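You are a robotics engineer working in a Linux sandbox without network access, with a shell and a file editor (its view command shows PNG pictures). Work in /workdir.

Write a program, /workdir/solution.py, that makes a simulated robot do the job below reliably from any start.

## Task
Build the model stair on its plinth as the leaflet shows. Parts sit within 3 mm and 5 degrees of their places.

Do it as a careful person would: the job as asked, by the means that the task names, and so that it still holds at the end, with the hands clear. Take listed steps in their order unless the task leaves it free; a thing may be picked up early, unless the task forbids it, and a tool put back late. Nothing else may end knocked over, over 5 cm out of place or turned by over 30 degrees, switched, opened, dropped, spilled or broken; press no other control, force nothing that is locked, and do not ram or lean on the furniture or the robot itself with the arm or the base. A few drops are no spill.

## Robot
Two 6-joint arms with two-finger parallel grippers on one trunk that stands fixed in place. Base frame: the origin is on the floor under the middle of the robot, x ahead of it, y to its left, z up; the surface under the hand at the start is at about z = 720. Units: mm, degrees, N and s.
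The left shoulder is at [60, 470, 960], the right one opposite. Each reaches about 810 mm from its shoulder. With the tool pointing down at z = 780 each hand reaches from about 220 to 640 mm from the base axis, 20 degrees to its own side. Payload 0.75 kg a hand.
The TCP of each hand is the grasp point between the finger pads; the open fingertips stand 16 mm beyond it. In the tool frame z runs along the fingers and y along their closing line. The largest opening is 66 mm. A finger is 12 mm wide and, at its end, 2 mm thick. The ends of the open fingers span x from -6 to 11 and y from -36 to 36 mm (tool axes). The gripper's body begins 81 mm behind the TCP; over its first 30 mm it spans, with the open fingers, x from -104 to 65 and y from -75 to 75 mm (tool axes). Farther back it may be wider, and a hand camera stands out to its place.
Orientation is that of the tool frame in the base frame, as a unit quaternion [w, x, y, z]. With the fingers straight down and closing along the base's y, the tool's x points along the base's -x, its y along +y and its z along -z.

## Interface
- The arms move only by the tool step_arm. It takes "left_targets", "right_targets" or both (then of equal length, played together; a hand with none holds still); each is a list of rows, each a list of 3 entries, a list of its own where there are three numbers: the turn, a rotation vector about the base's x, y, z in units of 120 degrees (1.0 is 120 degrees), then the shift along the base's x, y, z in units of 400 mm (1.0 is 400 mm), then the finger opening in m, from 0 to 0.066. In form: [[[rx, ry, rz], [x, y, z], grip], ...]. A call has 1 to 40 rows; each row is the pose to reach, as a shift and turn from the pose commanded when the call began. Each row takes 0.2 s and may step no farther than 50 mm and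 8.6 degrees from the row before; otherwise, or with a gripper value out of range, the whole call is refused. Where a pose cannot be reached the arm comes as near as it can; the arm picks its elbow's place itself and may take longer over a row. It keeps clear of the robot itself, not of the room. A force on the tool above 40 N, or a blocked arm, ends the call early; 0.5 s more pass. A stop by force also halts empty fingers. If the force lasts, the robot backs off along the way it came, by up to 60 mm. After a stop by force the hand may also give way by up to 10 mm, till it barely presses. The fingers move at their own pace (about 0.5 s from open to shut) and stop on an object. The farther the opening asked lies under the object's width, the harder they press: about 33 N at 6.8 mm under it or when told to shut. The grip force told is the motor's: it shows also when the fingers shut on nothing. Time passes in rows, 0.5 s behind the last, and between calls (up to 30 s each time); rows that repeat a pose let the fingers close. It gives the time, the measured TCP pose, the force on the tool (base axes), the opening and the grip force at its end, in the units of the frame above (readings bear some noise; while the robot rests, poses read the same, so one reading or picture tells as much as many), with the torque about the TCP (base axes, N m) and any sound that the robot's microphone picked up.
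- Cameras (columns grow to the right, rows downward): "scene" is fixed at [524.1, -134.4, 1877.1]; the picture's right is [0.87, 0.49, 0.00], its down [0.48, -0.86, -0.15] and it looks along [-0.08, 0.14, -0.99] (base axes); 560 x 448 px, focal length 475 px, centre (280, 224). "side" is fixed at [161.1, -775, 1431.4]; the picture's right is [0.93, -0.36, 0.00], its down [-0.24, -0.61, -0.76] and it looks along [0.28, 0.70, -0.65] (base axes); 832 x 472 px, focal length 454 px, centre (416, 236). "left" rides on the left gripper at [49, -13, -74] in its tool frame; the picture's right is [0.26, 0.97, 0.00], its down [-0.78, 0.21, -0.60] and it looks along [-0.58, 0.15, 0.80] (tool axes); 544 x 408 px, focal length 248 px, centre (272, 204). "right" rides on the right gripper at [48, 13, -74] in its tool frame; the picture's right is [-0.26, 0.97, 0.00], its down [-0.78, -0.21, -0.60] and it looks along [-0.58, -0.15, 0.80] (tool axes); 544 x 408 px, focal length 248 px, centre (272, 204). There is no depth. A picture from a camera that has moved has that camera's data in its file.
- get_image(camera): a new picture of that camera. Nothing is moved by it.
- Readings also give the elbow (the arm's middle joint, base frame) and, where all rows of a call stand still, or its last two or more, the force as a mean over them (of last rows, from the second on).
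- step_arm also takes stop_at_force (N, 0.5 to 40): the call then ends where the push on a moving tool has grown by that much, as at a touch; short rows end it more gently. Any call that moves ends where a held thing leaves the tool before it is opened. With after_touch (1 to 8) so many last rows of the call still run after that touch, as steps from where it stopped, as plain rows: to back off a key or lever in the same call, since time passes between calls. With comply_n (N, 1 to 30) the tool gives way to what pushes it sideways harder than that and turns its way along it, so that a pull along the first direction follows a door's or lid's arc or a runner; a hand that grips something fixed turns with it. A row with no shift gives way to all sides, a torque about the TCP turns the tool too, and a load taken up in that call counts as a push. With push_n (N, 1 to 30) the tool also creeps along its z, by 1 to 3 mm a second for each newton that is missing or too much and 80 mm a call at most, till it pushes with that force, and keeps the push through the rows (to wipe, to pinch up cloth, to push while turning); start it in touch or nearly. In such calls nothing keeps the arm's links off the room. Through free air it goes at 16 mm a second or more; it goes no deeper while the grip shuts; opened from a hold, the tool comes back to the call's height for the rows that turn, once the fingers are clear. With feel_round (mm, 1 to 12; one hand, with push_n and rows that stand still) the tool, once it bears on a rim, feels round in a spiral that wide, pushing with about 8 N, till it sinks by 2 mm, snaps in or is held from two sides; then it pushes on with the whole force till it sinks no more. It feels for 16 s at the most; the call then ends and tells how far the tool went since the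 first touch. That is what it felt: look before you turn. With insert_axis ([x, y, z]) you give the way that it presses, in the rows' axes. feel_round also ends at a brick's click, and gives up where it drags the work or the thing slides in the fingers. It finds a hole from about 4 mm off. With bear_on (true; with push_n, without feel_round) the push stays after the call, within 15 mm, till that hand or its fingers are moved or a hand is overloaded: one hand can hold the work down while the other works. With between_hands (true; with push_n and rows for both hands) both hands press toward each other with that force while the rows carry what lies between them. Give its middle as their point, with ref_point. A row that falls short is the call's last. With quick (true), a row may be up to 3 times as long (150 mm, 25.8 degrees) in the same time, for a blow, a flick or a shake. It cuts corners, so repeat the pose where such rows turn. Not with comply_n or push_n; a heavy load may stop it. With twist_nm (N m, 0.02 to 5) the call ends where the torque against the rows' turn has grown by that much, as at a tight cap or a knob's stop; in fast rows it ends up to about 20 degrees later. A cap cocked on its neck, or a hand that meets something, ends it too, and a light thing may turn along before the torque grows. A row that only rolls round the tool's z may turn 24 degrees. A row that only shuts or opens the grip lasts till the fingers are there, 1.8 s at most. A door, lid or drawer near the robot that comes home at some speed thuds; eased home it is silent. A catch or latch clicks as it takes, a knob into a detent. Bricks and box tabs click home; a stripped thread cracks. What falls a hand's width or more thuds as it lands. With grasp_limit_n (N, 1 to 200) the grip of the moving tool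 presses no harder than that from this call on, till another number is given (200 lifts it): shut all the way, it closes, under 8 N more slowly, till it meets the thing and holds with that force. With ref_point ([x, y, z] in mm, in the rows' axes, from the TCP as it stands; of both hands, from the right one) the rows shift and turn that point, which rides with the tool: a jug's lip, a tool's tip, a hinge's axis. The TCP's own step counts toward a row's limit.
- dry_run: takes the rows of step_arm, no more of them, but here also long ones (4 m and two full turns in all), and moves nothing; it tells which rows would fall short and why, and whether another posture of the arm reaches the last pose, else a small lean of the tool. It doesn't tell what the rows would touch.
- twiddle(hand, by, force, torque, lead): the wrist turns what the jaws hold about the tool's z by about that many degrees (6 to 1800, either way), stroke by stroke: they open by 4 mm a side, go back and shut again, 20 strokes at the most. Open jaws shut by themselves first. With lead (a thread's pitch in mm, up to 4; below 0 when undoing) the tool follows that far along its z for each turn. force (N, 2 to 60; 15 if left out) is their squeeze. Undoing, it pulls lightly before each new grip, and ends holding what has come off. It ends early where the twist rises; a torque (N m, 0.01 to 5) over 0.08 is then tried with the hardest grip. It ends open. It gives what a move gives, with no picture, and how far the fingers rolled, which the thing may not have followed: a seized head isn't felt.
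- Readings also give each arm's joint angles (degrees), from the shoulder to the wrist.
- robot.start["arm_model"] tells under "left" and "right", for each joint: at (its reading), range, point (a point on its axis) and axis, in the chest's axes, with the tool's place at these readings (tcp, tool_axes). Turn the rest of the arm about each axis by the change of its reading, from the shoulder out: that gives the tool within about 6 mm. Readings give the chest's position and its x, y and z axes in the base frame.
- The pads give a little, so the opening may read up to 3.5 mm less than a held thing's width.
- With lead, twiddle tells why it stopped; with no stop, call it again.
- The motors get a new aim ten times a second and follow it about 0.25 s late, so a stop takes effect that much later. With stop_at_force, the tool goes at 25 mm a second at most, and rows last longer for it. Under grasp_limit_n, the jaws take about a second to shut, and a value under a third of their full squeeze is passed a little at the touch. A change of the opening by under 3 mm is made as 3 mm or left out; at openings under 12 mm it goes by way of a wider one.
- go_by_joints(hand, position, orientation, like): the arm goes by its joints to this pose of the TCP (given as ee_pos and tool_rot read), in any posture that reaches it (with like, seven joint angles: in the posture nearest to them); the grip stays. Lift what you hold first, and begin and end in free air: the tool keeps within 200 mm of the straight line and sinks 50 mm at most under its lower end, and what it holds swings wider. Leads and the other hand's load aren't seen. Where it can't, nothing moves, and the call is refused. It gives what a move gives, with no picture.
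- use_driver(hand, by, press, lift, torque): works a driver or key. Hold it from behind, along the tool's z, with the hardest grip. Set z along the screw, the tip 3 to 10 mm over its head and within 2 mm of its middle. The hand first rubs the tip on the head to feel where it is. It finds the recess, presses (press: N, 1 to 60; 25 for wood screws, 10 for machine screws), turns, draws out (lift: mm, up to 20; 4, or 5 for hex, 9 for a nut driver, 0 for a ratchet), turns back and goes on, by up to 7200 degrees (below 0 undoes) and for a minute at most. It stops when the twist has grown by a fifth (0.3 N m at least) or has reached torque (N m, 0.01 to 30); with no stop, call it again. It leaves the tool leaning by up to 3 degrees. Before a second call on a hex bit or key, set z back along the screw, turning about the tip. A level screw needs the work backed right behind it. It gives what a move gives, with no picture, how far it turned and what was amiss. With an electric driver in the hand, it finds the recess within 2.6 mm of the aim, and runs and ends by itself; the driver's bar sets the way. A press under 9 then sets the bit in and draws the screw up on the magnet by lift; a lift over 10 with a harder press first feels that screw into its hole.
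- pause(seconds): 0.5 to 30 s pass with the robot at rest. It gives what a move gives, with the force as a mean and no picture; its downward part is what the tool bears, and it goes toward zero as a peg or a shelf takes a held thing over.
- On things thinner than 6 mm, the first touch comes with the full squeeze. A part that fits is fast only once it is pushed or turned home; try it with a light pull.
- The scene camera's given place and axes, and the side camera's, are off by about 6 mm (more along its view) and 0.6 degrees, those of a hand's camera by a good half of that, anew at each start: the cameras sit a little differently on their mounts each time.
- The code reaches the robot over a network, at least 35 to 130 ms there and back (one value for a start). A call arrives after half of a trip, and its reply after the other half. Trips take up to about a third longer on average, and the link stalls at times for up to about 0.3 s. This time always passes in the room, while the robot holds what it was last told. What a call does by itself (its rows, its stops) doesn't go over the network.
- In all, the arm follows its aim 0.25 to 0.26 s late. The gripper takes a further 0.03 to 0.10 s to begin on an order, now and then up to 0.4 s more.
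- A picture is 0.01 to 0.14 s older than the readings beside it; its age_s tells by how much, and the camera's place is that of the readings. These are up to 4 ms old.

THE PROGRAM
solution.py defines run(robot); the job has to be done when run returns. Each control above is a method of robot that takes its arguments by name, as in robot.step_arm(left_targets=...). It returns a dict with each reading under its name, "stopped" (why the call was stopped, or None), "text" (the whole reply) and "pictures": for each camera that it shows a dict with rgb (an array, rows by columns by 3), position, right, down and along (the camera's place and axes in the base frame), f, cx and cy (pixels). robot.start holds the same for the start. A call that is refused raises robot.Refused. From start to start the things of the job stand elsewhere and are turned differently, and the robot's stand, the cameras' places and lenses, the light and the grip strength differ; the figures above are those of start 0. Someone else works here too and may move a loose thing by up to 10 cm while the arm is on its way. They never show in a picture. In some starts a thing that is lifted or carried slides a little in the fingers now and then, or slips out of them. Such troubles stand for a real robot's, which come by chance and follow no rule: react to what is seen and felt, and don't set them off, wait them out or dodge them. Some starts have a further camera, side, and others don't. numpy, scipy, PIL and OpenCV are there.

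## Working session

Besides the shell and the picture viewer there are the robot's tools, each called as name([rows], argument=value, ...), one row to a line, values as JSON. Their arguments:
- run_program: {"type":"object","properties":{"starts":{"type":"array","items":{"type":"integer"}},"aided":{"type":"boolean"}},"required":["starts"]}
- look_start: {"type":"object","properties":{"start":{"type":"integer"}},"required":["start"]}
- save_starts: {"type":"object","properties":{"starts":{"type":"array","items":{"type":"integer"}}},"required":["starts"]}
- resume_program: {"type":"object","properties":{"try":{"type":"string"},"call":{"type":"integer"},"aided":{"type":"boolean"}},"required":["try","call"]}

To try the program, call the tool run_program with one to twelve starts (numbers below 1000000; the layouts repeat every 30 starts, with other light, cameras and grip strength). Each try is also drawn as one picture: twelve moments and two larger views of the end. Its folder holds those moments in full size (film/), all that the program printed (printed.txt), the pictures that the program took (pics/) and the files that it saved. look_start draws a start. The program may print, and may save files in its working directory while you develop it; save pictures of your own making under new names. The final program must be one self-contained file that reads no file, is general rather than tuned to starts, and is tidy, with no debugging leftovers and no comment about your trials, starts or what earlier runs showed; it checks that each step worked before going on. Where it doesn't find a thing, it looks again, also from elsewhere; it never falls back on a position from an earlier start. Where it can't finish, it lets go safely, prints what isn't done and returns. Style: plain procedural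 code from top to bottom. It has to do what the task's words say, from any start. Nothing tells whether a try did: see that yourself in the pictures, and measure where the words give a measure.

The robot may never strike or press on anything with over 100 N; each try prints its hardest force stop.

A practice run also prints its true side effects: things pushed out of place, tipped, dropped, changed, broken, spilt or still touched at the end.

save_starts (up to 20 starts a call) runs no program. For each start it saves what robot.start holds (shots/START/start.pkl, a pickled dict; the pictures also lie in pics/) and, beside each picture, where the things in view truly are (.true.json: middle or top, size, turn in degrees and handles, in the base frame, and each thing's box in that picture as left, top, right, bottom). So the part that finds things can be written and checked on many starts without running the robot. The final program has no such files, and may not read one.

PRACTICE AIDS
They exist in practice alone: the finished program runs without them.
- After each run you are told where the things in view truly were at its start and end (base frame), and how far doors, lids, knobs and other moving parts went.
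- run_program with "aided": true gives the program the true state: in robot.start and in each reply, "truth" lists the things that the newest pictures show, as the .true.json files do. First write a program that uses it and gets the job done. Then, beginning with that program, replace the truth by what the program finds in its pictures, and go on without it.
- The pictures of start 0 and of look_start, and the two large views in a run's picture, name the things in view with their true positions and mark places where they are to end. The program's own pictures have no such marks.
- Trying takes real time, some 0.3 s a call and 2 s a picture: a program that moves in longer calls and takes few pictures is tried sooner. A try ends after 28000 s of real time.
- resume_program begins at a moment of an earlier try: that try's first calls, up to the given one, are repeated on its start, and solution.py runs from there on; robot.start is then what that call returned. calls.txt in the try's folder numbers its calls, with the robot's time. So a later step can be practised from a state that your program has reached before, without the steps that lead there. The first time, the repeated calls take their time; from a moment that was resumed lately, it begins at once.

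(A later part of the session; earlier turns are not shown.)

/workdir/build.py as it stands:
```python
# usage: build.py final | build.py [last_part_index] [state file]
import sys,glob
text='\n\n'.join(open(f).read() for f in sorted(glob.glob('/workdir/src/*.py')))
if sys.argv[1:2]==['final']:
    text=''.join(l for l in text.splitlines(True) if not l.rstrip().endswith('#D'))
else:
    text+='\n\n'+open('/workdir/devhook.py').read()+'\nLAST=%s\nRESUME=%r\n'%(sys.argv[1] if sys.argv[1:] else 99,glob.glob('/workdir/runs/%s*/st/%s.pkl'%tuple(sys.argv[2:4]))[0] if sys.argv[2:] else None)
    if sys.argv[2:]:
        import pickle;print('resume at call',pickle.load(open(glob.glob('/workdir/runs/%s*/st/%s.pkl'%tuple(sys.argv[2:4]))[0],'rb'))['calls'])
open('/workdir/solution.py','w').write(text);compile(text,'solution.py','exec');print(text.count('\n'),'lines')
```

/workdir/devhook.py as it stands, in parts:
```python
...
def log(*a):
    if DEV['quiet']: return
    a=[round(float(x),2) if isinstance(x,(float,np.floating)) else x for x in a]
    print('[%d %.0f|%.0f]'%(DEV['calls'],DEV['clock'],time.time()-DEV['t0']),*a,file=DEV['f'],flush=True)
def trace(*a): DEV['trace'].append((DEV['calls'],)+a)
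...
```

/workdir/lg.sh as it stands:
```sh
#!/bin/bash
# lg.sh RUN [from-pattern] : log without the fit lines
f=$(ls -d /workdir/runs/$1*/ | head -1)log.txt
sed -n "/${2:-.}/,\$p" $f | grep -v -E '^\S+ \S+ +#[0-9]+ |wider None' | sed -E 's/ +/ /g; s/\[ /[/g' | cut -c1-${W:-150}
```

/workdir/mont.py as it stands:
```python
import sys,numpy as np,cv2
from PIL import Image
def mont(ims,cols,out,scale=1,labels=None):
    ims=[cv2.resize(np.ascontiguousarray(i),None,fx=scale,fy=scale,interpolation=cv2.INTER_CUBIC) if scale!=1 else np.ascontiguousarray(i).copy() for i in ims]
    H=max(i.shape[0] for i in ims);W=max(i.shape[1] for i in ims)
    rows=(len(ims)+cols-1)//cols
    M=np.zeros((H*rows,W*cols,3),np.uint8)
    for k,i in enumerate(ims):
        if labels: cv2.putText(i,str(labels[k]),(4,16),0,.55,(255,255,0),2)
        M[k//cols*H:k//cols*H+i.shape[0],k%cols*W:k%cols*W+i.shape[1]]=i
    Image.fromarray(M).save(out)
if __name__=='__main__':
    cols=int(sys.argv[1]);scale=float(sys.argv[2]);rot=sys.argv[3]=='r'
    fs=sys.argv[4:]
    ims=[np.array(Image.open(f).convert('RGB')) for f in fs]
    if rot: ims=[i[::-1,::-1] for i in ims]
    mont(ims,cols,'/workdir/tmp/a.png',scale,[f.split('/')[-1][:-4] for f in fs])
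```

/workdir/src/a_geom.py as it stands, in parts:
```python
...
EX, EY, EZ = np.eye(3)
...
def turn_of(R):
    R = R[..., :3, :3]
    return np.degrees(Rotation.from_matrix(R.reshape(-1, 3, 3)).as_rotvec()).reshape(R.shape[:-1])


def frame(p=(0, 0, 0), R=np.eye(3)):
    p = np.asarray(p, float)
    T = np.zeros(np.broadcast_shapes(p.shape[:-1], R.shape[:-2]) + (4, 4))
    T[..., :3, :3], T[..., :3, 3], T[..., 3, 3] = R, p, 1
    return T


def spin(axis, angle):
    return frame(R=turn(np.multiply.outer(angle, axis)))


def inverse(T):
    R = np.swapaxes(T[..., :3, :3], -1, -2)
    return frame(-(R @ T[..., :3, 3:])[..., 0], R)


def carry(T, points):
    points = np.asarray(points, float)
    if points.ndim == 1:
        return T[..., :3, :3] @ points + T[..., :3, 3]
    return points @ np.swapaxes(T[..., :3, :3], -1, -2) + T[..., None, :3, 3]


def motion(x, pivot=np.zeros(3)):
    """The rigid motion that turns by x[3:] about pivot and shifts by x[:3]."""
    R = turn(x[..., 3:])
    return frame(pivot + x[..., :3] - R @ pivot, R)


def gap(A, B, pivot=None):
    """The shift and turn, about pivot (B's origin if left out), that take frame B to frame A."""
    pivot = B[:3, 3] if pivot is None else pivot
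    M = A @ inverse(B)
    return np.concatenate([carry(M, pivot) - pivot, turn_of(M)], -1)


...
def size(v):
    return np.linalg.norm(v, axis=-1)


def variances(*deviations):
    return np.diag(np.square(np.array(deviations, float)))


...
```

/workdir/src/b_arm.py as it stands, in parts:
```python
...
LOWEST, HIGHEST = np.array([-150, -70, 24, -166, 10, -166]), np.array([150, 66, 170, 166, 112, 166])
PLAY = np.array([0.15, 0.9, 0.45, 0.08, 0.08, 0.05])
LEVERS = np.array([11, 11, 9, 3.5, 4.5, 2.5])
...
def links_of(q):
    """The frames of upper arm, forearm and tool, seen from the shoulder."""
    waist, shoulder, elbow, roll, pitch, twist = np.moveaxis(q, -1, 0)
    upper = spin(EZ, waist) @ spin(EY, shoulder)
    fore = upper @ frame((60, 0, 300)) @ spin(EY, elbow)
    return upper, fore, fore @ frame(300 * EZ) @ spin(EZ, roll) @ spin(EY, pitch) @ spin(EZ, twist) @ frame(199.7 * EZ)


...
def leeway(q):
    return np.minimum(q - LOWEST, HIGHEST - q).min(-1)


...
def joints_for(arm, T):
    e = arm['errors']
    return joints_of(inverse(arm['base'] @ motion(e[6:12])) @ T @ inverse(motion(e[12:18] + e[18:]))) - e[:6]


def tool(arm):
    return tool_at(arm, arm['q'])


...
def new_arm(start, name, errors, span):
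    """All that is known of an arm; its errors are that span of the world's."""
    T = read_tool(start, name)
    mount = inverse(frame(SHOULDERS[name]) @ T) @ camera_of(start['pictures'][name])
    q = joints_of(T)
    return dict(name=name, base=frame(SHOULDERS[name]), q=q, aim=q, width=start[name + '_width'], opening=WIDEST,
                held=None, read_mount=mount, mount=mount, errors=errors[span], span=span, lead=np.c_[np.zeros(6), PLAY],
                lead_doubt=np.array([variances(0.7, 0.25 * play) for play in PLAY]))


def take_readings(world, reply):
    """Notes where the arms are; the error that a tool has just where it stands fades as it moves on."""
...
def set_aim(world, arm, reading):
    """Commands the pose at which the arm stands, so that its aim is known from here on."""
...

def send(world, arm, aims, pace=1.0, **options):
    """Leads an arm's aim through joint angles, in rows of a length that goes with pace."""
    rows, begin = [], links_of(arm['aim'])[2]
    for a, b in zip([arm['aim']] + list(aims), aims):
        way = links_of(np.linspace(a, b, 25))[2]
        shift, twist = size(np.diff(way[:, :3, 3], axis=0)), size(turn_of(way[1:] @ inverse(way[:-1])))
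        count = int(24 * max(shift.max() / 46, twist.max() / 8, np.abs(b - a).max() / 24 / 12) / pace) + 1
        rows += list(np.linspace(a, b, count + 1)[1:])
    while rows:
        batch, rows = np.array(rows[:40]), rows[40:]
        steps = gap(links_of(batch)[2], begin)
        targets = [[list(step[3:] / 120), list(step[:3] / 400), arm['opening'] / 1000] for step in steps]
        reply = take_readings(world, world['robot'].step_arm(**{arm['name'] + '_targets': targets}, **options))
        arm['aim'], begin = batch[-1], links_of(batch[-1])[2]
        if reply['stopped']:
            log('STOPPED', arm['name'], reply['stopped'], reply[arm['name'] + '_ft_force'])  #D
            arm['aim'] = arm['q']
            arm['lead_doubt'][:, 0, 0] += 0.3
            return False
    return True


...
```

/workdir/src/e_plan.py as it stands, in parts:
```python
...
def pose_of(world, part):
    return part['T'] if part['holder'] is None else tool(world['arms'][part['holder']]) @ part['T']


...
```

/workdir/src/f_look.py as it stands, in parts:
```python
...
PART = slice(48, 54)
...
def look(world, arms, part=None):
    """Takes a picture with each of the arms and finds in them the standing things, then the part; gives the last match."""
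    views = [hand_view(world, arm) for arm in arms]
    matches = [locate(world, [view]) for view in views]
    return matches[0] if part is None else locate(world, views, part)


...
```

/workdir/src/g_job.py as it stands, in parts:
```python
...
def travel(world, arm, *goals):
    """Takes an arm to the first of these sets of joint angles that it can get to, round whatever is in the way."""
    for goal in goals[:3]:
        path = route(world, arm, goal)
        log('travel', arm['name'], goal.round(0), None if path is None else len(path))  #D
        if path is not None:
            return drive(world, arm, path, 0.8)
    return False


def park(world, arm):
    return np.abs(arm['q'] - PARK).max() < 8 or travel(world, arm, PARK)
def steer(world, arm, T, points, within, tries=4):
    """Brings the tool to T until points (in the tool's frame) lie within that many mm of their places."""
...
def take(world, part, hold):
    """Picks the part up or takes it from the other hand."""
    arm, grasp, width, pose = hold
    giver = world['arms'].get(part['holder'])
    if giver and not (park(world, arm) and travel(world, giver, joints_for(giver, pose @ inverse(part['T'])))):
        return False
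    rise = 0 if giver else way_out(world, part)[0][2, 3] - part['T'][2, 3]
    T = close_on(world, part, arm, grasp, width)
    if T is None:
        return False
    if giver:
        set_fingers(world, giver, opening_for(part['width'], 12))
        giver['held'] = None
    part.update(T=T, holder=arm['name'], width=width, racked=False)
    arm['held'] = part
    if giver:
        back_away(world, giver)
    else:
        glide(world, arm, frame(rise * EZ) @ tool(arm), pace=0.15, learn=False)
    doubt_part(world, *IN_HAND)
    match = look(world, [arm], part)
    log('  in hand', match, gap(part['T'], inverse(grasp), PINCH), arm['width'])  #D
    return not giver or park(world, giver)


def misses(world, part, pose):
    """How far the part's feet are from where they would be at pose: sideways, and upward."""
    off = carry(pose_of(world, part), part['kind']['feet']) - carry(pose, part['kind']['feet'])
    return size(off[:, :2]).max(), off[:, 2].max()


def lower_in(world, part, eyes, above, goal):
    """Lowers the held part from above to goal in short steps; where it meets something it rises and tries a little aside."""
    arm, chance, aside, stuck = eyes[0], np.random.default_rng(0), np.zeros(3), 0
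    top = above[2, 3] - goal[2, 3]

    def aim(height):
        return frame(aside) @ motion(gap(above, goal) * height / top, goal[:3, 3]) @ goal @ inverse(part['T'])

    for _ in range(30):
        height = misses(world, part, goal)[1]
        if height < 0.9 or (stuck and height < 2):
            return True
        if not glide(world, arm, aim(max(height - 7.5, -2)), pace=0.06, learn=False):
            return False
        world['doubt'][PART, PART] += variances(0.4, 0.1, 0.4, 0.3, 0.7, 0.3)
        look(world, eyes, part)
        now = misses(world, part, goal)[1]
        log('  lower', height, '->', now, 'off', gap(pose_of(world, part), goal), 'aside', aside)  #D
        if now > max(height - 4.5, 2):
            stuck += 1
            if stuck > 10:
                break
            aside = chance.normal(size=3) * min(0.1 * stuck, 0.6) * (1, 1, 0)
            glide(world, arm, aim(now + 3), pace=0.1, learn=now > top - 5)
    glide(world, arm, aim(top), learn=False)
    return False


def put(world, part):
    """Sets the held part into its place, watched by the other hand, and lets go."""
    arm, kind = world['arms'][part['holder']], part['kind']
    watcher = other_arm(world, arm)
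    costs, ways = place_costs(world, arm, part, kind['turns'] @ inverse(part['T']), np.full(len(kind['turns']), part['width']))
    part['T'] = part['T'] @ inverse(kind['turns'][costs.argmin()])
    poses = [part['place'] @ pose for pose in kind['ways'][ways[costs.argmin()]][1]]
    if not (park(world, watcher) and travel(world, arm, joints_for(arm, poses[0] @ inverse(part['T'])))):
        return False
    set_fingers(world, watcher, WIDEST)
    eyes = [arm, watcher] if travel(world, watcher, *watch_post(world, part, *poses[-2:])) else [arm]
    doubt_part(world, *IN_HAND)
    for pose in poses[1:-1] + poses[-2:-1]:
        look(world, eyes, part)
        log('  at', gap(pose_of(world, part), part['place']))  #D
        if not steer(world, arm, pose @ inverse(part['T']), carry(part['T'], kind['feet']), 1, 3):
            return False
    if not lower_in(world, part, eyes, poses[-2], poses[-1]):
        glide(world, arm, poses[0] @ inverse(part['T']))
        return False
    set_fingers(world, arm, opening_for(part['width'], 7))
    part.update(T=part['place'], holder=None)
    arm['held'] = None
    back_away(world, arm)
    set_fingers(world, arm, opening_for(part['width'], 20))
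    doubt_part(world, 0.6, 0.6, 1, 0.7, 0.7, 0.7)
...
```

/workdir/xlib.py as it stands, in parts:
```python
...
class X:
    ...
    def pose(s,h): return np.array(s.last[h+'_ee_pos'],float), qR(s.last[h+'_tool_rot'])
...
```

run_program(starts=[0,33,64])

```text
start 0: the program ran to its end; ended at 448 s after 199 calls; force stops 0; side effects: none; picture: runs/019_start0/film.png
truly, at the start (base frame, mm): plain string middle [515.0, -260.0, 790.0], turned -90.0 degrees; bored string middle [575.0, -260.0, 790.0], turned -90.0 degrees; riser middle [515.0, 372.0, 739.0], turned -90.0 degrees; tread middle [340.0, 444.0, 732.0], turned -86.0 degrees; spindle middle [405.0, -185.0, 786.0], turned -90.0 degrees; riser middle [515.0, 334.0, 739.0], turned -90.0 degrees; tread middle [345.0, 366.0, 732.0], turned -84.0 degrees; spindle middle [405.0, -225.0, 786.0], turned -90.0 degrees; riser middle [515.0, 296.0, 739.0], turned -90.0 degrees; tread middle [350.0, 278.0, 732.0], turned -103.0 degrees; spindle middle [405.0, -265.0, 786.0], turned -90.0 degrees; riser middle [515.0, 258.0, 739.0], turned -90.0 degrees; tread middle [352.0, 190.0, 732.0], turned -90.0 degrees; spindle middle [405.0, -305.0, 786.0], turned -90.0 degrees; handrail middle [357.0, -18.0, 728.0], turned -74.0 degrees; short newel post middle [357.0, -380.0, 804.0], turned -90.0 degrees
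truly, at the end (base frame, mm): plain string middle [515.0, -260.0, 790.0], turned -90.0 degrees; bored string middle [575.0, -260.0, 790.0], turned -90.0 degrees; riser middle [515.0, 372.0, 739.0], turned -90.0 degrees; tread middle [340.0, 444.0, 732.0], turned -86.0 degrees; spindle middle [405.0, -185.0, 786.0], turned -90.0 degrees; riser middle [515.0, 334.0, 739.0], turned -90.0 degrees; tread middle [345.0, 366.0, 732.0], turned -84.0 degrees; spindle middle [405.0, -225.0, 786.0], turned -90.0 degrees; riser middle [515.0, 296.0, 739.0], turned -90.0 degrees; tread middle [350.0, 278.0, 732.0], turned -103.0 degrees; spindle middle [405.0, -265.0, 786.0], turned -90.0 degrees; riser middle [515.0, 258.0, 739.0], turned -90.0 degrees; tread middle [352.0, 190.0, 732.0], turned -90.0 degrees; spindle middle [405.0, -305.0, 786.0], turned -90.0 degrees; handrail middle [357.0, -18.0, 728.0], turned -74.0 degrees; short newel post middle [357.0, -380.0, 804.0], turned -90.0 degrees

start 33: the program ran to its end; ended at 430 s after 198 calls; force stops 0; side effects: none; picture: runs/019_start33/film.png
truly, at the start (base frame, mm): plain string middle [615.0, -310.0, 790.0], turned -90.0 degrees; bored string middle [675.0, -310.0, 790.0], turned -90.0 degrees; riser middle [615.0, 322.0, 739.0], turned -90.0 degrees; tread middle [454.0, 394.0, 732.0], turned -85.0 degrees; spindle middle [505.0, -235.0, 786.0], turned -90.0 degrees; riser middle [615.0, 284.0, 739.0], turned -90.0 degrees; tread middle [448.0, 302.0, 732.0], turned -86.0 degrees; spindle middle [505.0, -275.0, 786.0], turned -90.0 degrees; riser middle [615.0, 246.0, 739.0], turned -90.0 degrees; tread middle [439.0, 216.0, 732.0], turned -93.0 degrees; spindle middle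 [505.0, -315.0, 786.0], turned -90.0 degrees; riser middle [615.0, 208.0, 739.0], turned -90.0 degrees; tread middle [467.0, 137.0, 732.0], turned -90.0 degrees; spindle middle [505.0, -355.0, 786.0], turned -90.0 degrees; handrail middle [528.0, -53.0, 728.0], turned -89.0 degrees; short newel post middle [457.0, -430.0, 804.0], turned -90.0 degrees
truly, at the end (base frame, mm): plain string middle [615.0, -310.0, 790.0], turned -90.0 degrees; bored string middle [675.0, -310.0, 790.0], turned -90.0 degrees; riser middle [615.0, 322.0, 739.0], turned -90.0 degrees; tread middle [454.0, 394.0, 732.0], turned -85.0 degrees; spindle middle [505.0, -235.0, 786.0], turned -90.0 degrees; riser middle [615.0, 284.0, 739.0], turned -90.0 degrees; tread middle [448.0, 302.0, 732.0], turned -86.0 degrees; spindle middle [505.0, -275.0, 786.0], turned -90.0 degrees; riser middle [615.0, 246.0, 739.0], turned -90.0 degrees; tread middle [439.0, 216.0, 732.0], turned -93.0 degrees; spindle middle [505.0, -315.0, 786.0], turned -90.0 degrees; riser middle [615.0, 208.0, 739.0], turned -90.0 degrees; tread middle [467.0, 137.0, 732.0], turned -90.0 degrees; spindle middle [505.0, -355.0, 786.0], turned -90.0 degrees; handrail middle [528.0, -53.0, 728.0], turned -89.0 degrees; short newel post middle [457.0, -430.0, 804.0], turned -90.0 degrees

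start 64: the program ran to its end; ended at 427 s after 198 calls; force stops 0; side effects: none; picture: runs/019_start64/film.png
truly, at the start (base frame, mm): plain string middle [565.0, -360.0, 790.0], turned -90.0 degrees; bored string middle [625.0, -360.0, 790.0], turned -90.0 degrees; riser middle [565.0, 272.0, 739.0], turned -90.0 degrees; tread middle [402.0, 342.0, 732.0], turned -90.0 degrees; spindle middle [455.0, -285.0, 786.0], turned -90.0 degrees; riser middle [565.0, 234.0, 739.0], turned -90.0 degrees; tread middle [409.0, 267.0, 732.0], turned -95.0 degrees; spindle middle [455.0, -325.0, 786.0], turned -90.0 degrees; riser middle [565.0, 196.0, 739.0], turned -90.0 degrees; tread middle [407.0, 184.0, 732.0], turned -92.0 degrees; spindle middle [455.0, -365.0, 786.0], turned -90.0 degrees; riser middle [565.0, 158.0, 739.0], turned -90.0 degrees; tread middle [413.0, 92.0, 732.0], turned -84.0 degrees; spindle middle [455.0, -405.0, 786.0], turned -90.0 degrees; handrail middle [440.0, -116.0, 728.0], turned -90.0 degrees; short newel post middle [407.0, -480.0, 804.0], turned -90.0 degrees
truly, at the end (base frame, mm): plain string middle [565.0, -360.0, 790.0], turned -90.0 degrees; bored string middle [625.0, -360.0, 790.0], turned -90.0 degrees; riser middle [565.0, 272.0, 739.0], turned -90.0 degrees; tread middle [402.0, 342.0, 732.0], turned -90.0 degrees; spindle middle [455.0, -285.0, 786.0], turned -90.0 degrees; riser middle [565.0, 234.0, 739.0], turned -90.0 degrees; tread middle [409.0, 267.0, 732.0], turned -95.0 degrees; spindle middle [455.0, -325.0, 786.0], turned -90.0 degrees; riser middle [565.0, 196.0, 739.0], turned -90.0 degrees; tread middle [407.0, 184.0, 732.0], turned -92.0 degrees; spindle middle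 [455.0, -365.0, 786.0], turned -90.0 degrees; riser middle [565.0, 158.0, 739.0], turned -90.0 degrees; tread middle [413.0, 92.0, 732.0], turned -84.0 degrees; spindle middle [455.0, -405.0, 786.0], turned -90.0 degrees; handrail middle [440.0, -116.0, 728.0], turned -90.0 degrees; short newel post middle [407.0, -480.0, 804.0], turned -90.0 degrees
```

```bash
cd /workdir; cat > tmp/fitsag.py <<'E'
import sys;sys.path.insert(0,'/workdir')
from dev import *
def levers(q):
    up,fo,T=links_of(q);wr=carry(fo,300*EZ);com=carry(T,-100*EZ)
    ay=up[:3,1]
    R4=fo@frame(300*EZ)@spin(EZ,q[3])
    tq=lambda axis,p,o:np.cross(p-o,-EZ)@axis
    return np.array([tq(ay,fo[:3,3],0),tq(ay,wr,fo[:3,3]),tq(ay,com,wr),tq(R4[:3,2],com,wr),tq(R4[:3,1],com,wr)])/100
def fit(X,y):
    b=np.linalg.lstsq(X,y,rcond=None)[0];return '%s r%.2f'%(np.round(b,2),(y-X@b).std())
for j,cols,w in((0,[0,1,2],[1,.6,.3]),(1,[0,1,2],[1,.6,.3]),(2,[1,2],[1,.5]),(3,[3],[1]),(4,[4],[1]),(5,[4],[1])):
  print('joint',j)
  for f in sorted(glob.glob('/workdir/runs/019*/sag.pkl')):
    D=pickle.load(open(f,'rb'))
    for name in('left','right'):
      S=[d for d in D if d[0]==name];L=np.array([levers(d[1])[cols] for d in S]);s=np.array([d[2][j] for d in S])
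      a,b,c=(np.array([d[k][j] for d in S]) for k in(3,4,5))
      sag=(a+b)/2;play=(a-b)/2*s;one=np.ones(len(a))
      print('  ',name[0],'sag',fit(np.c_[one,L@w],sag),fit(np.c_[one,L],sag) if j in(1,2) else '','play',fit(np.c_[one,np.abs(L@w)],play),'jump-slow %.2f %.2f'%(((c-a)*s).mean(),((c-a)*s).std()))
E
OMP_NUM_THREADS=1 python3 tmp/fitsag.py | sed -E 's/ +/ /g'
```

```text
joint 0
 l sag [-47.61 17.09] r36.52 play [0.14 0. ] r0.07 jump-slow -0.13 0.37
 r sag [-51.24 18.9 ] r36.48 play [ 0.22 -0.03] r0.10 jump-slow -0.04 0.22
 l sag [ 48.77 -18.78] r35.98 play [0.05 0.01] r0.11 jump-slow 0.01 0.19
 r sag [ 48.37 -17.57] r36.78 play [0.11 0. ] r0.13 jump-slow -0.21 0.32
 l sag [-48.92 17.67] r35.97 play [ 0.19 -0.03] r0.07 jump-slow -0.05 0.14
 r sag [-45.43 16.44] r36.92 play [0.07 0.02] r0.11 jump-slow 0.01 0.19
joint 1
 l sag [-5.55 1.65] r4.20 [-14.46 -0.36 4.87 0.66] r3.24 play [0.02 0.24] r0.20 jump-slow -0.04 0.28
 r sag [-4.41 1.33] r3.10 [-16.18 -0.49 5.65 0.63] r1.38 play [0.11 0.21] r0.09 jump-slow -0.04 0.30
 l sag [-5.76 1.88] r4.10 [-24.09 -2.43 8.04 4.83] r2.42 play [0.15 0.18] r0.16 jump-slow -0.04 0.16
 r sag [-4.38 1.26] r3.32 [-8.17 -0.44 3.14 -1.67] r2.78 play [0.11 0.19] r0.11 jump-slow -0.08 0.20
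 l sag [-6.63 2.08] r4.78 [-19.82 -1.11 7.62 -2.47] r2.12 play [0.23 0.16] r0.10 jump-slow -0.09 0.25
 r sag [-5.28 1.59] r4.22 [-20.75 -0.42 6.79 1.91] r1.83 play [0.2 0.15] r0.09 jump-slow 0.06 0.18
joint 2
 l sag [-0.19 -0.07] r0.22 [-0.17 -0.07 -0.06] r0.22 play [ 0.33 -0. ] r0.23 jump-slow 0.10 0.46
 r sag [ 0.9 -0.51] r0.19 [ 0.94 -0.51 -0.31] r0.19 play [ 0.67 -0.1 ] r0.19 jump-slow -0.13 0.50
 l sag [ 0.5 -0.32] r0.18 [ 0.75 -0.34 -0.47] r0.16 play [-0.17 0.2 ] r0.19 jump-slow -0.09 0.37
 r sag [-0.3 -0.04] r0.21 [-0.3 -0.04 -0.03] r0.21 play [-0.09 0.14] r0.16 jump-slow 0.06 0.37
 l sag [ 0.09 -0.21] r0.13 [ 0.25 -0.23 -0.34] r0.12 play [ 0.87 -0.17] r0.16 jump-slow 0.04 0.40
 r sag [ 0.33 -0.27] r0.11 [ 0.39 -0.27 -0.2 ] r0.11 play [0.03 0.12] r0.13 jump-slow -0.18 0.38
joint 3
 l sag [-12.59 -9.12] r42.90 play [0.05 0.23] r0.10 jump-slow 0.12 0.51
 r sag [13.7 9.91] r43.30 play [0.22 0.04] r0.21 jump-slow 0.01 0.20
 l sag [11.1 -0.95] r43.04 play [-0.01 0.35] r0.21 jump-slow 0.07 0.47
 r sag [-12.16 5.69] r43.36 play [0.04 0.26] r0.15 jump-slow 0.15 0.46
 l sag [11.43 -3.51] r43.37 play [0.23 0.02] r0.10 jump-slow 0.04 0.16
 r sag [-11.45 3.19] r42.92 play [-0.03 0.27] r0.15 jump-slow 0.02 0.40
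joint 4
 l sag [ 1.56 -6.35] r6.05 play [0.19 0.08] r0.15 jump-slow -0.14 0.25
 r sag [ 2.02 -6.67] r5.94 play [ 0.26 -0.19] r0.18 jump-slow -0.02 0.27
 l sag [ 1.07 -4.51] r5.03 play [0.17 0.08] r0.17 jump-slow -0.08 0.33
 r sag [ 1.73 -6.13] r6.21 play [ 0.3 -0.21] r0.19 jump-slow -0.04 0.26
 l sag [ 4.43 -11.1 ] r5.09 play [ 0.34 -0.44] r0.15 jump-slow 0.03 0.32
 r sag [ 1.75 -6.31] r4.90 play [-0.02 0.26] r0.12 jump-slow 0.19 0.21
joint 5
 l sag [-0.62 1.99] r1.81 play [ 0.19 -0.15] r0.15 jump-slow -0.03 0.38
 r sag [ 0.2 -0.68] r0.76 play [0.05 0.16] r0.22 jump-slow 0.02 0.22
 l sag [ 0.83 -3.09] r3.46 play [0.01 0.2 ] r0.23 jump-slow 0.04 0.49
 r sag [0.03 0.38] r0.26 play [0.09 0.02] r0.14 jump-slow 0.03 0.21
 l sag [ 0.63 -1.51] r0.86 play [ 0.14 -0.11] r0.13 jump-slow -0.03 0.24
 r sag [-0.82 2.93] r2.32 play [ 0.08 -0.06] r0.14 jump-slow 0.16 0.37
```

```bash
cd /workdir; sed -i 's/S=\[d for d in D if d\[0\]==name\]/S=[d for d in D if d[0]==name and np.abs(d[3:]).max()<5]/' tmp/fitsag.py; cat >> tmp/fitsag.py <<'E'
print('pooled')
S=[d for f in sorted(glob.glob('/workdir/runs/019*/sag.pkl')) for d in pickle.load(open(f,'rb')) if np.abs(d[3:]).max()<5]
for j,cols,w in((0,[0,1,2],[1,.6,.3]),(1,[0,1,2],[1,.6,.3]),(2,[1,2],[1,.5]),(3,[3],[1]),(4,[4],[1]),(5,[4],[1])):
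      L=np.array([levers(d[1])[cols] for d in S]);s=np.array([d[2][j] for d in S])
      a,b,c=(np.array([d[k][j] for d in S]) for k in(3,4,5))
      sag=(a+b)/2;play=(a-b)/2*s;one=np.ones(len(a))
      print(j,'sag',fit(np.c_[one,L],sag),fit(L,sag),'play',fit(np.c_[one,np.abs(L@w)],play),fit(one[:,None],play),'range',(L@w).min().round(1),(L@w).max().round(1))
E
OMP_NUM_THREADS=1 python3 tmp/fitsag.py | sed -E 's/ +/ /g' | awk '/joint [0-2]|pooled/{p=1} /joint [3-5]/{p=0} p'
```

```text
joint 0
 l sag [-0.06 0.01] r0.10 play [0.12 0.01] r0.07 jump-slow -0.07 0.27
 r sag [-0.01 0. ] r0.07 play [ 0.29 -0.05] r0.07 jump-slow -0.07 0.21
 l sag [-0.16 0.07] r0.07 play [ 0.13 -0.02] r0.06 jump-slow -0.01 0.18
 r sag [ 0.32 -0.09] r0.16 play [0.01 0.04] r0.09 jump-slow -0.21 0.33
 l sag [ 0.04 -0.02] r0.06 play [ 0.21 -0.04] r0.07 jump-slow -0.07 0.13
 r sag [ 0.04 -0.01] r0.07 play [ 0.13 -0. ] r0.09 jump-slow 0.00 0.19
joint 1
 l sag [-0.07 -0.32] r0.12 [ 0.12 -0.32 -0.22 -0.28] r0.10 play [0.16 0.2 ] r0.11 jump-slow -0.06 0.28
 r sag [-0.06 -0.27] r0.10 [ 0.82 -0.24 -0.48 -0.13] r0.08 play [0.13 0.2 ] r0.10 jump-slow -0.01 0.28
 l sag [-0.19 -0.27] r0.10 [-0.09 -0.25 -0.22 0. ] r0.10 play [0.26 0.15] r0.11 jump-slow -0.03 0.17
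 r sag [-0.05 -0.32] r0.14 [ 0.17 -0.3 -0.25 -0.23] r0.13 play [0.15 0.18] r0.10 jump-slow -0.08 0.21
 l sag [-0.12 -0.27] r0.08 [-0.18 -0.27 -0.15 -0.05] r0.08 play [0.25 0.16] r0.10 jump-slow -0.09 0.26
 r sag [-0.09 -0.29] r0.07 [ 0.15 -0.29 -0.25 -0.12] r0.06 play [0.25 0.13] r0.05 jump-slow 0.08 0.17
joint 2
 l sag [-0.49 0.03] r0.22 [-0.45 0.03 -0.04] r0.22 play [ 0.52 -0.06] r0.24 jump-slow 0.11 0.47
 r sag [-0.4 -0.08] r0.16 [-0.72 0.09 -0.25] r0.13 play [ 1.13 -0.26] r0.19 jump-slow -0.06 0.44
 l sag [ 0.17 -0.21] r0.18 [ 0.39 -0.22 -0.42] r0.16 play [0.21 0.07] r0.19 jump-slow -0.07 0.37
 r sag [-0.54 0.04] r0.21 [-0.5 0.04 -0.06] r0.21 play [-0.53 0.28] r0.10 jump-slow 0.08 0.38
 l sag [ 0.72 -0.43] r0.11 [ 0.7 -0.41 -0.26] r0.11 play [ 0.72 -0.12] r0.16 jump-slow 0.06 0.41
 r sag [-0.29 -0.07] r0.10 [-0.29 -0.05 -0.14] r0.10 play [0.07 0.11] r0.13 jump-slow -0.15 0.37
pooled
0 sag [ 0.09 -0. -0.04 0.04] r0.12 [-0. -0.01 0.06] r0.12 play [ 0.14 -0.01] r0.09 [0.12] r0.09 range 0.2 4.6
1 sag [ 0.07 -0.28 -0.23 -0.13] r0.11 [-0.28 -0.21 -0.11] r0.11 play [0.2 0.17] r0.10 [0.59] r0.22 range 0.2 4.6
2 sag [-0.2 -0.07 -0.18] r0.19 [-0.13 -0.22] r0.19 play [0.13 0.08] r0.19 [0.36] r0.20 range 1.4 3.4
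3 sag [-0.03 -0.49] r0.21 [-0.49] r0.21 play [0.1 0.17] r0.17 [0.18] r0.18 range -0.9 0.9
4 sag [-0.03 -0.14] r0.16 [-0.18] r0.16 play [0.16 0.04] r0.16 [0.18] r0.17 range -0.3 1.0
5 sag [-0.03 0.12] r0.21 [0.08] r0.21 play [0.09 0.01] r0.18 [0.1] r0.18 range -0.3 1.0
```

```bash
cd /workdir; python3 - <<'E'
s=open('src/b_arm.py').read()
s=s.replace("PLAY = np.array([0.15, 0.9, 0.45, 0.08, 0.08, 0.05])","PLAY, SOFTNESS = np.array([0.12, 0.2, 0.14, 0.09, 0.11, 0.08]), np.array([0, 1, 0.8, 4.4, 1.7, 0])")
s=s.replace("""span=span, lead=np.c_[np.zeros(6), PLAY],
                lead_doubt=np.array([variances(0.7, 0.25 * play) for play in PLAY]))""","""span=span,
                sag=np.zeros(6), play=np.zeros(6), heading=np.zeros(6))""")
a=s.index("def send(")
s=s[:a]+'''def aim_for(arm, q, heading):
    """The aim that brings the joints to rest at q: it leads each by its sag and, the way it heads, by its friction."""
    upper, fore, T = links_of(q)
    elbow, wrist, hand = fore[:3, 3], carry(fore, 300 * EZ), carry(T, -100 * EZ)
    moments = [0 * EZ, 7 * elbow + 10 * wrist + 11 * hand, 10 * wrist + 11 * hand - 21 * elbow] + [11 * (hand - wrist)] * 3
    axes = [EZ, upper[:3, 1], fore[:3, 1], fore[:3, 2], (fore @ spin(EZ, q[3]))[:3, 1], T[:3, 2]]
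    sag = SOFTNESS * (np.cross(moments, EZ) * axes).sum(1) / 1e4
    return q + sag + arm['sag'] + heading * (PLAY + 0.55 * np.abs(sag) + arm['play'])


def steps_between(a, b, pace):
    """Joint angles that lead from a to b in rows of a length that goes with pace."""
    way = links_of(np.linspace(a, b, 25))[2]
    shift, twist = size(np.diff(way[:, :3, 3], axis=0)), size(turn_of(way[1:] @ inverse(way[:-1])))
    count = int(24 * max(shift.max() / 46, twist.max() / 8, np.abs(b - a).max() / 24 / 12) / pace) + 1
    return list(np.linspace(a, b, count + 1)[1:])


def send(world, arm, aims, **options):
    """Leads an arm's aim through joint angles; tells whether nothing stopped it."""
    rows = [row for a, b in zip([arm['aim']] + aims, aims) for row in steps_between(a, b, 1)]
    while rows:
        batch, rows = np.array(rows[:40]), rows[40:]
        steps = gap(links_of(batch)[2], links_of(arm['aim'])[2])
        targets = [[list(step[3:] / 120), list(step[:3] / 400), arm['opening'] / 1000] for step in steps]
        reply = take_readings(world, world['robot'].step_arm(**{arm['name'] + '_targets': targets}, **options))
        arm['aim'] = batch[-1]
        if reply['stopped']:
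            log('STOPPED', arm['name'], reply['stopped'], reply[arm['name'] + '_ft_force'], arm['width'])  #D
            set_aim(world, arm, reply)
            return False
    return True


def drive(world, arm, path, pace):
    """Takes the joints through path, and at its end lets go of the lead that their friction needs."""
    aims, heading = [], np.zeros(6)
    for a, b in zip([arm['q']] + list(path), path):
        turned = np.where(np.abs(b - a) * LEVERS > 0.25, np.sign(b - a), heading)
        aims += [aim_for(arm, q, turned) for q in [a] * (turned != heading).any().item() + steps_between(a, b, pace)]
        heading = turned
    arm['heading'], arm['start'] = heading, arm['q']
    return send(world, arm, aims + [aims[-1]] * 2 + [aim_for(arm, path[-1], 0)])


def learn(arm, goal):
    """Corrects the arm's leads by how far its last move missed the joint angles goal."""
    trace('drive', arm['name'], arm['start'], goal, arm['q'], arm['heading'], arm['sag'], arm['play'], arm['held'] and arm['held']['name'])  #D
    miss = np.clip(goal - arm['q'], -0.5, 0.5) * (0.6, 0.6, 0.45, 0.4, 0.4, 0.4) * np.abs(arm['heading'])
    arm['sag'] = 0.97 * arm['sag'] + 0.75 * miss
    arm['play'] = 0.97 * arm['play'] + 0.25 * miss * arm['heading']


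def glide(world, arm, T, pace=0.3, bearing=False):
    """Moves the tool in a straight line to T; with bearing, something may hold it up short of that."""
    begin = tool(arm)
    step = gap(T, begin)
    count = int(max(size(step[:3]) / 20, size(step[3:]) / 4)) + 1
    path = joints_for(arm, motion(np.outer(np.arange(1, count + 1) / count, step), begin[:3, 3]) @ begin)
    if leeway(path).min() < -6 or np.abs(np.diff(np.vstack([arm['q'], path]), axis=0)).max() > 40:
        return False
    if not drive(world, arm, path, pace):
        return False
    learn(arm, joints_for(arm, frame(bearing * (tool(arm) - T)[2, 3] * EZ) @ T))
    return True


def set_fingers(world, arm, opening):
    if opening != arm['opening']:
        arm['opening'] = opening
        send(world, arm, [arm['aim']] * 3)
'''
open('src/b_arm.py','w').write(s)

s=open('src/g_job.py').read()
s=s.replace("""        if path is not None:
            return drive(world, arm, path, 0.8)
""","""        if path is not None:
            arm['sag'], arm['play'] = 0.5 * arm['sag'], 0.8 * arm['play']
            arrived = drive(world, arm, path, 0.8)
            learn(arm, goal if arrived else arm['q'])
            return arrived
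""")
s=s.replace("pace=0.15, learn=False)","0.15)")
a=s.index("def lower_in(");b=s.index("def put(")
s=s[:a]+'''def lower_in(world, part, eyes, above, goal):
    """Lowers the held part through above to goal in short steps; where it is held up, it slides about, bearing lightly."""
    arm, chance, aside, stuck = eyes[0], np.random.default_rng(), np.zeros(3), 0
    top = above[2, 3] - goal[2, 3]

    def aim(height):
        return frame(aside) @ motion(gap(above, goal) * height / top, goal[:3, 3]) @ goal @ inverse(part['T'])

    for _ in range(40):
        height = misses(world, part, goal)[1]
        if height < 0.9 or (stuck > 1 and height < 2):
            return True
        step = 7 if stuck == 0 else 4 if stuck % 5 else -3
        if not glide(world, arm, aim(max(height - step, -2.5)), 0.06, True):
            return False
        if stuck % 3 == 0:
            world['doubt'][PART, PART] += variances(0.4, 0.1, 0.4, 0.3, 0.7, 0.3)
            look(world, eyes, part)
        now = misses(world, part, goal)[1]
        log('  lower', height, '->', now, 'off', gap(pose_of(world, part), goal), 'aside', aside[:2])  #D
        if stuck == 0 or now < held_up - 2.5:
            held_up, stuck = now, int(now > height - step / 2)
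        else:
            stuck += 1
            aside = chance.normal(size=3) * min(0.06 * stuck, 0.7) * (1, 1, 0)
        if stuck > 20:
            break
    glide(world, arm, aim(top))
    return False


'''+s[b:]
s=s.replace("""    for pose in poses[1:-1] + poses[-2:-1]:
        look(world, eyes, part)
        log('  at', gap(pose_of(world, part), part['place']))  #D
        if not steer(world, arm, pose @ inverse(part['T']), carry(part['T'], kind['feet']), 1, 3):
            return False
""","""    for pose in poses[1:-2] + [frame(rise * EZ) @ poses[-2] for rise in (11, 5, 0)]:
        if pose[2, 3] != poses[-2][2, 3] + 5:
            look(world, eyes, part)
        log('  at', gap(pose_of(world, part), part['place']))  #D
        if not glide(world, arm, pose @ inverse(part['T']), 0.1):
            return False
    log('  at', gap(pose_of(world, part), part['place']))  #D
""")
open('src/g_job.py','w').write(s)
E
python3 build.py 5
```

```text
1643 lines
```

run_program(starts=[0])

```text
start 0: the program ran to its end; ended at 497 s after 246 calls; force stops 0; side effects: none; picture: runs/020_start0/film.png
truly, at the start (base frame, mm): plain string middle [515.0, -260.0, 790.0], turned -90.0 degrees; bored string middle [575.0, -260.0, 790.0], turned -90.0 degrees; riser middle [515.0, 372.0, 739.0], turned -90.0 degrees; tread middle [340.0, 444.0, 732.0], turned -86.0 degrees; spindle middle [405.0, -185.0, 786.0], turned -90.0 degrees; riser middle [515.0, 334.0, 739.0], turned -90.0 degrees; tread middle [345.0, 366.0, 732.0], turned -84.0 degrees; spindle middle [405.0, -225.0, 786.0], turned -90.0 degrees; riser middle [515.0, 296.0, 739.0], turned -90.0 degrees; tread middle [350.0, 278.0, 732.0], turned -103.0 degrees; spindle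 middle [405.0, -265.0, 786.0], turned -90.0 degrees; riser middle [515.0, 258.0, 739.0], turned -90.0 degrees; tread middle [352.0, 190.0, 732.0], turned -90.0 degrees; spindle middle [405.0, -305.0, 786.0], turned -90.0 degrees; handrail middle [357.0, -18.0, 728.0], turned -74.0 degrees; short newel post middle [357.0, -380.0, 804.0], turned -90.0 degrees
truly, at the end (base frame, mm): plain string middle [473.0, 49.0, 796.0], turned -90.0 degrees; bored string middle [557.0, 49.0, 796.0], turned -90.0 degrees; riser middle [516.0, -1.0, 839.0], turned -90.0 degrees; tread middle [340.0, 444.0, 732.0], turned -86.0 degrees; spindle middle [405.0, -185.0, 786.0], turned -90.0 degrees; riser middle [516.0, 43.0, 809.0], turned -90.0 degrees; tread middle [345.0, 366.0, 732.0], turned -84.0 degrees; spindle middle [405.0, -225.0, 786.0], turned -90.0 degrees; riser middle [515.0, 86.0, 779.0], turned -90.0 degrees; tread middle [350.0, 278.0, 732.0], turned -103.0 degrees; spindle middle [405.0, -265.0, 786.0], turned -90.0 degrees; riser middle [515.0, 131.0, 749.0], turned -90.0 degrees; tread middle [352.0, 190.0, 732.0], turned -90.0 degrees; spindle middle [405.0, -305.0, 786.0], turned -90.0 degrees; handrail middle [357.0, -18.0, 728.0], turned -74.0 degrees; short newel post middle [357.0, -380.0, 804.0], turned -90.0 degrees
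```

```bash
cd /workdir; ./lg.sh 020 STATE | grep -v -E "travel|wider|posts|seen" | cut -d' ' -f3-
```

```text
STATE plain string call 27
PLAN plain string 2.02 right at [0. -56. 109.] dir [0. 0.3 -0.9] cl [-1. 0. 0.]
steer right 1 [0.52 -0. -0.5 0.07 -0.08 -0.22] 1.5
steer right 1 [0.45 -0.33 0.05 -0.12 -0.04 -0.3 ] 1.5
steer right 2 [-0.16 -0.77 0.53 -0.05 -0.02 0.03] 1.2
closed 13.3 for 14.2 tool moved [-0.06 -0.78 0.63 0.03 -0.1 0.01]
in hand 0.72 [-0.43 0.07 0.6 -0.44 0.27 0.18] 13.3
PLAN plain string 0.02 right at [0. -56. 109.] dir [0. 0.3 -0.9] cl [-1. -0. -0.]
at [2.24 11.58 44.41 0.24 -0.47 -0.22]
at [-1.67 1.12 21.38 -0.24 0.14 0.03]
at [0.02 0.46 17.76 0.02 0.09 0.18]
at [-0.34 1.1 12.06 -0.1 0.03 0.01]
lower 12.21 -> 4.04 off [0.11 0.03 3.88 0.1 -0.1 -0.02] aside [0. 0.]
lower 4.04 -> 1.53 off [0.34 0.3 1.29 0.16 -0.04 0.22] aside [0. 0.]
lower 1.53 -> 0.18 off [-0.07 0.25 0.14 -0.03 -0.04 0.16] aside [0. 0.]
PUT plain string 0.75 [0.13 0.28 0.24 0.14 -0.12 0.17]
STATE bored string call 61
PLAN bored string 7.74 right at [0. -55. 109.] dir [0. 0.6 -0.8] cl [1. 0. 0.] -> left at [0. -16. 79.] dir [0. -0.8 -0.6] cl [-1. 0. -0.]
steer right 1 [0.87 0.22 0.85 0.1 -0.03 0.1 ] 1.5
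steer right 2 [0.53 0.93 -0.73 -0.07 0.01 -0.11] 1.5
steer right 1 [-0.08 0.81 0.85 -0.08 0.1 0.1 ] 1.2
closed 13.5 for 14.2 tool moved [-0.09 0.7 0.94 0.07 0.11 0.1 ]
in hand 0.62 [-1.58 0.1 0.23 -0.26 -0.14 -0.27] 13.5
PLAN bored string 6.74 right at [-0. -54. 110.] dir [-0. 0.6 -0.8] cl [1. -0. -0.] -> left at [0. -16. 79.] dir [0. -0.8 -0.6] cl [-1. 0. 
steer left 2 [0.49 0.39 -0.83 0.01 -0.07 -0.03] 1.5
steer left 2 [-0.26 -0.85 0.94 -0.09 -0.22 -0.04] 1.5
steer left 2 [0.72 0.19 -0.23 0.1 -0.15 0.15] 1.2
closed 13.5 for 14.2 tool moved [0.31 0.2 -0.05 0.01 -0.15 -0.02]
in hand 0.61 [0.61 0.07 1.01 -0.05 0.36 0.27] 13.5
PLAN bored string 0.57 left at [0. -15. 80.] dir [0. -0.8 -0.6] cl [-1. -0. 0.]
at [-0.19 9.88 41.14 0.13 -0.06 0.17]
at [1.25 3.97 24.23 0.24 0.03 0.19]
at [0.84 1.29 20.22 -0.07 -0.02 -0.07]
at [-0.78 2.34 11.9 0.31 0.3 0.2 ]
lower 12.37 -> 5.04 off [0.12 0.16 4.93 -0.07 0.23 -0.04] aside [0. 0.]
lower 5.04 -> 0.51 off [0.39 -0.42 0.36 0.1 0.14 0.11] aside [0. 0.]
PUT bored string 0.75 [0.04 -0.3 0.36 0.08 -0.19 0.11]
STATE riser 1 call 110
PLAN riser 1 0.02 left at [0. 0. 7.] dir [0.2 0. -1. ] cl [-0. 1. 0.]
steer left 1 [-0.69 0.59 0.02 0.14 0.25 -0.14] 1.5
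steer left 1 [0.31 -0.39 0.56 0.02 -0.19 -0.12] 1.5
steer left 2 [0.76 0.35 -0.56 -0.03 -0.17 0.06] 1.2
closed 4.8 for 5.6 tool moved [-0.7 0.79 -0.35 0.21 0.06 -0.03]
in hand 0.71 [-0.02 -0.02 -0.16 0.15 -1. 0.05] 4.8
PLAN riser 1 0.02 left at [0. 0. 7.] dir [0.2 0. -1. ] cl [-0. 1. 0.]
at [-0.59 2.95 50.85 0.46 -0.08 -0.08]
at [-0.92 0.75 44.68 0.08 0.01 0.04]
at [-0.18 -0.44 38.52 -0.08 -0.14 0.08]
at [0.17 -1. 32.94 -0.07 -0.1 -0.1 ]
lower 33.01 -> 26.22 off [-0.37 0.01 25.89 -0.02 0.48 0.07] aside [0. 0.]
lower 26.22 -> 19.18 off [0.63 -0.1 18.98 -0.23 -0.29 0.08] aside [0. 0.]
lower 19.18 -> 14.18 off [-0.16 0.05 14.08 -0.1 -0.16 0.09] aside [0. 0.]
lower 14.18 -> 8.35 off [-0.46 0.31 8.07 0.15 0.4 0.12] aside [0. 0.]
lower 8.35 -> 0.18 off [-0.39 0.31 0.15 0.14 0.03 0.04] aside [0. 0.]
PUT riser 1 0.82 [0.14 0.19 -0.23 -0.04 -0.05 0.21]
STATE riser 2 call 152
PLAN riser 2 0.02 left at [0. 0. 7.] dir [0.2 0. -1. ] cl [-0. 1. 0.]
steer left 1 [-1.07 0.32 0.73 -0.08 0.12 0.01] 1.5
steer left 1 [-0.92 0.07 -0.51 -0.06 0.27 0.03] 1.5
steer left 2 [1.26 -0. -0.06 0.01 -0.29 -0.12] 1.2
closed 4.8 for 5.6 tool moved [1.36 0.1 0.04 0.01 -0.29 -0.12]
in hand 0.73 [1.03 -0.03 -0.07 -0.24 -0.72 -0.18] 4.8
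PLAN riser 2 0.02 left at [1. 0. 7.] dir [0.2 -0. -1. ] cl [0. 1. -0.]
at [-0.45 3.27 50.05 0.09 0.03 -0.15]
at [0.63 0.14 44.38 -0.01 0.01 0.28]
at [-0.52 0.6 38.34 0.04 -0.07 -0. ]
at [-0.29 0.58 34.2 0.02 -0.01 -0.11]
lower 34.21 -> 25.27 off [-1. 0.37 25.08 0.24 0.28 -0.11] aside [0. 0.]
lower 25.27 -> 14.99 off [-0.69 0. 14.85 0.39 0.2 0.12] aside [0. 0.]
lower 14.99 -> 5.32 off [0.27 -0.35 5.2 0.13 -0.18 0.07] aside [0. 0.]
lower 5.32 -> 0.48 off [0.26 -0.53 0.2 -0.02 -0.41 0.02] aside [0. 0.]
PUT riser 2 0.85 [0.06 -0.47 0.05 -0.26 0.05 -0.01]
STATE riser 3 call 182
PLAN riser 3 0.21 left at [0. 0. 7.] dir [0.3 0. -0.9] cl [0. 1. 0.]
steer left 2 [0.42 -1.73 0.14 -0.3 -0.29 -0.13] 1.5
steer left 1 [0.16 0.76 -1.14 0.16 -0.01 0.14] 1.5
steer left 1 [-0.89 -0.28 -0.78 0.15 -0.11 -0.13] 1.2
closed 4.8 for 5.6 tool moved [-0.51 -0.04 -0.6 0.02 0. -0.04]
in hand 0.64 [-0.83 -0.09 -0.04 -0.27 -0.44 -0.11] 4.8
PLAN riser 3 0.17 left at [-0. 0. 7.] dir [0.3 -0. -0.9] cl [0. 1. -0.]
at [-1.61 2.91 51.93 0.03 -0.13 -0.12]
at [-0.37 0.31 45.64 -0.15 0.17 -0.19]
at [0.01 0.74 37.91 0.14 0.1 -0.03]
at [0.02 0.58 28.96 0.27 0.07 0.16]
lower 29.01 -> 21.83 off [-0.07 -0.17 21.74 0.01 -0.14 0.16] aside [0. 0.]
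lower 21.83 -> 12.54 off [0.99 -0.26 12.52 0.04 -0.03 0.08] aside [0. 0.]
lower 12.54 -> 8.6 off [1.44 -0.61 8.38 -0.12 -0.32 -0.02] aside [0. 0.]
lower 8.6 -> 0.57 off [-0.54 0.42 0.51 0.22 0.09 0.15] aside [0. 0.]
PUT riser 3 0.74 [-0.14 0.19 -0.06 -0.06 -0.06 -0.01]
STATE riser 4 call 212
PLAN riser 4 1.95 left at [15. 0. 7.] dir [0.6 0. -0.8] cl [0. -1. 0.]
steer left 2 [0.9 -0.53 0.62 -0.19 -0.12 -0.1 ] 1.5
steer left 2 [-0.42 0.38 0.53 0.09 -0.03 -0.01] 1.5
steer left 2 [-0.6 0.28 0.08 -0.14 0.24 -0.09] 1.2
closed 4.8 for 5.6 tool moved [-0.4 0.15 0.29 -0.14 0.13 -0.1 ]
in hand 0.52 [-0.25 0.05 0.96 0.52 0.4 -0.11] 4.8
PLAN riser 4 0.02 left at [14. 0. 8.] dir [0.6 -0. -0.8] cl [-0. -1. 0.]
at [-0.59 1.8 52.19 -0.2 -0.58 -0.45]
at [0.31 -0.51 42.63 -0.23 0.02 -0.18]
at [0.61 1.99 36.82 0.44 -0.18 0.07]
at [-0.1 0.51 29.58 0.36 0.22 0.07]
lower 29.74 -> 21.51 off [0.8 0.37 21.47 -0.1 -0.06 -0.05] aside [0. 0.]
lower 21.51 -> 20.96 off [1.26 -0.4 20.63 -0.12 -0.49 0.18] aside [0. 0.]
lower 20.96 -> 18.22 off [0.03 -0.53 18.2 -0.3 0.03 0.11] aside [0. 0.]
lower 18.22 -> 11.54 off [0.61 0.17 11.52 -0.03 0.02 0.08] aside [0. 0.]
lower 11.54 -> 2.8 off [-0.81 0.36 2.66 -0. 0.21 -0.25] aside [0. 0.]
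lower 2.8 -> -1.27 off [0.37 -0.25 -1.34 -0.22 0.1 0.04] aside [0. 0.]
PUT riser 4 0.83 [0.11 -0.13 0.13 0.92 0.06 0.08]
STATE tread 1 call 246
```

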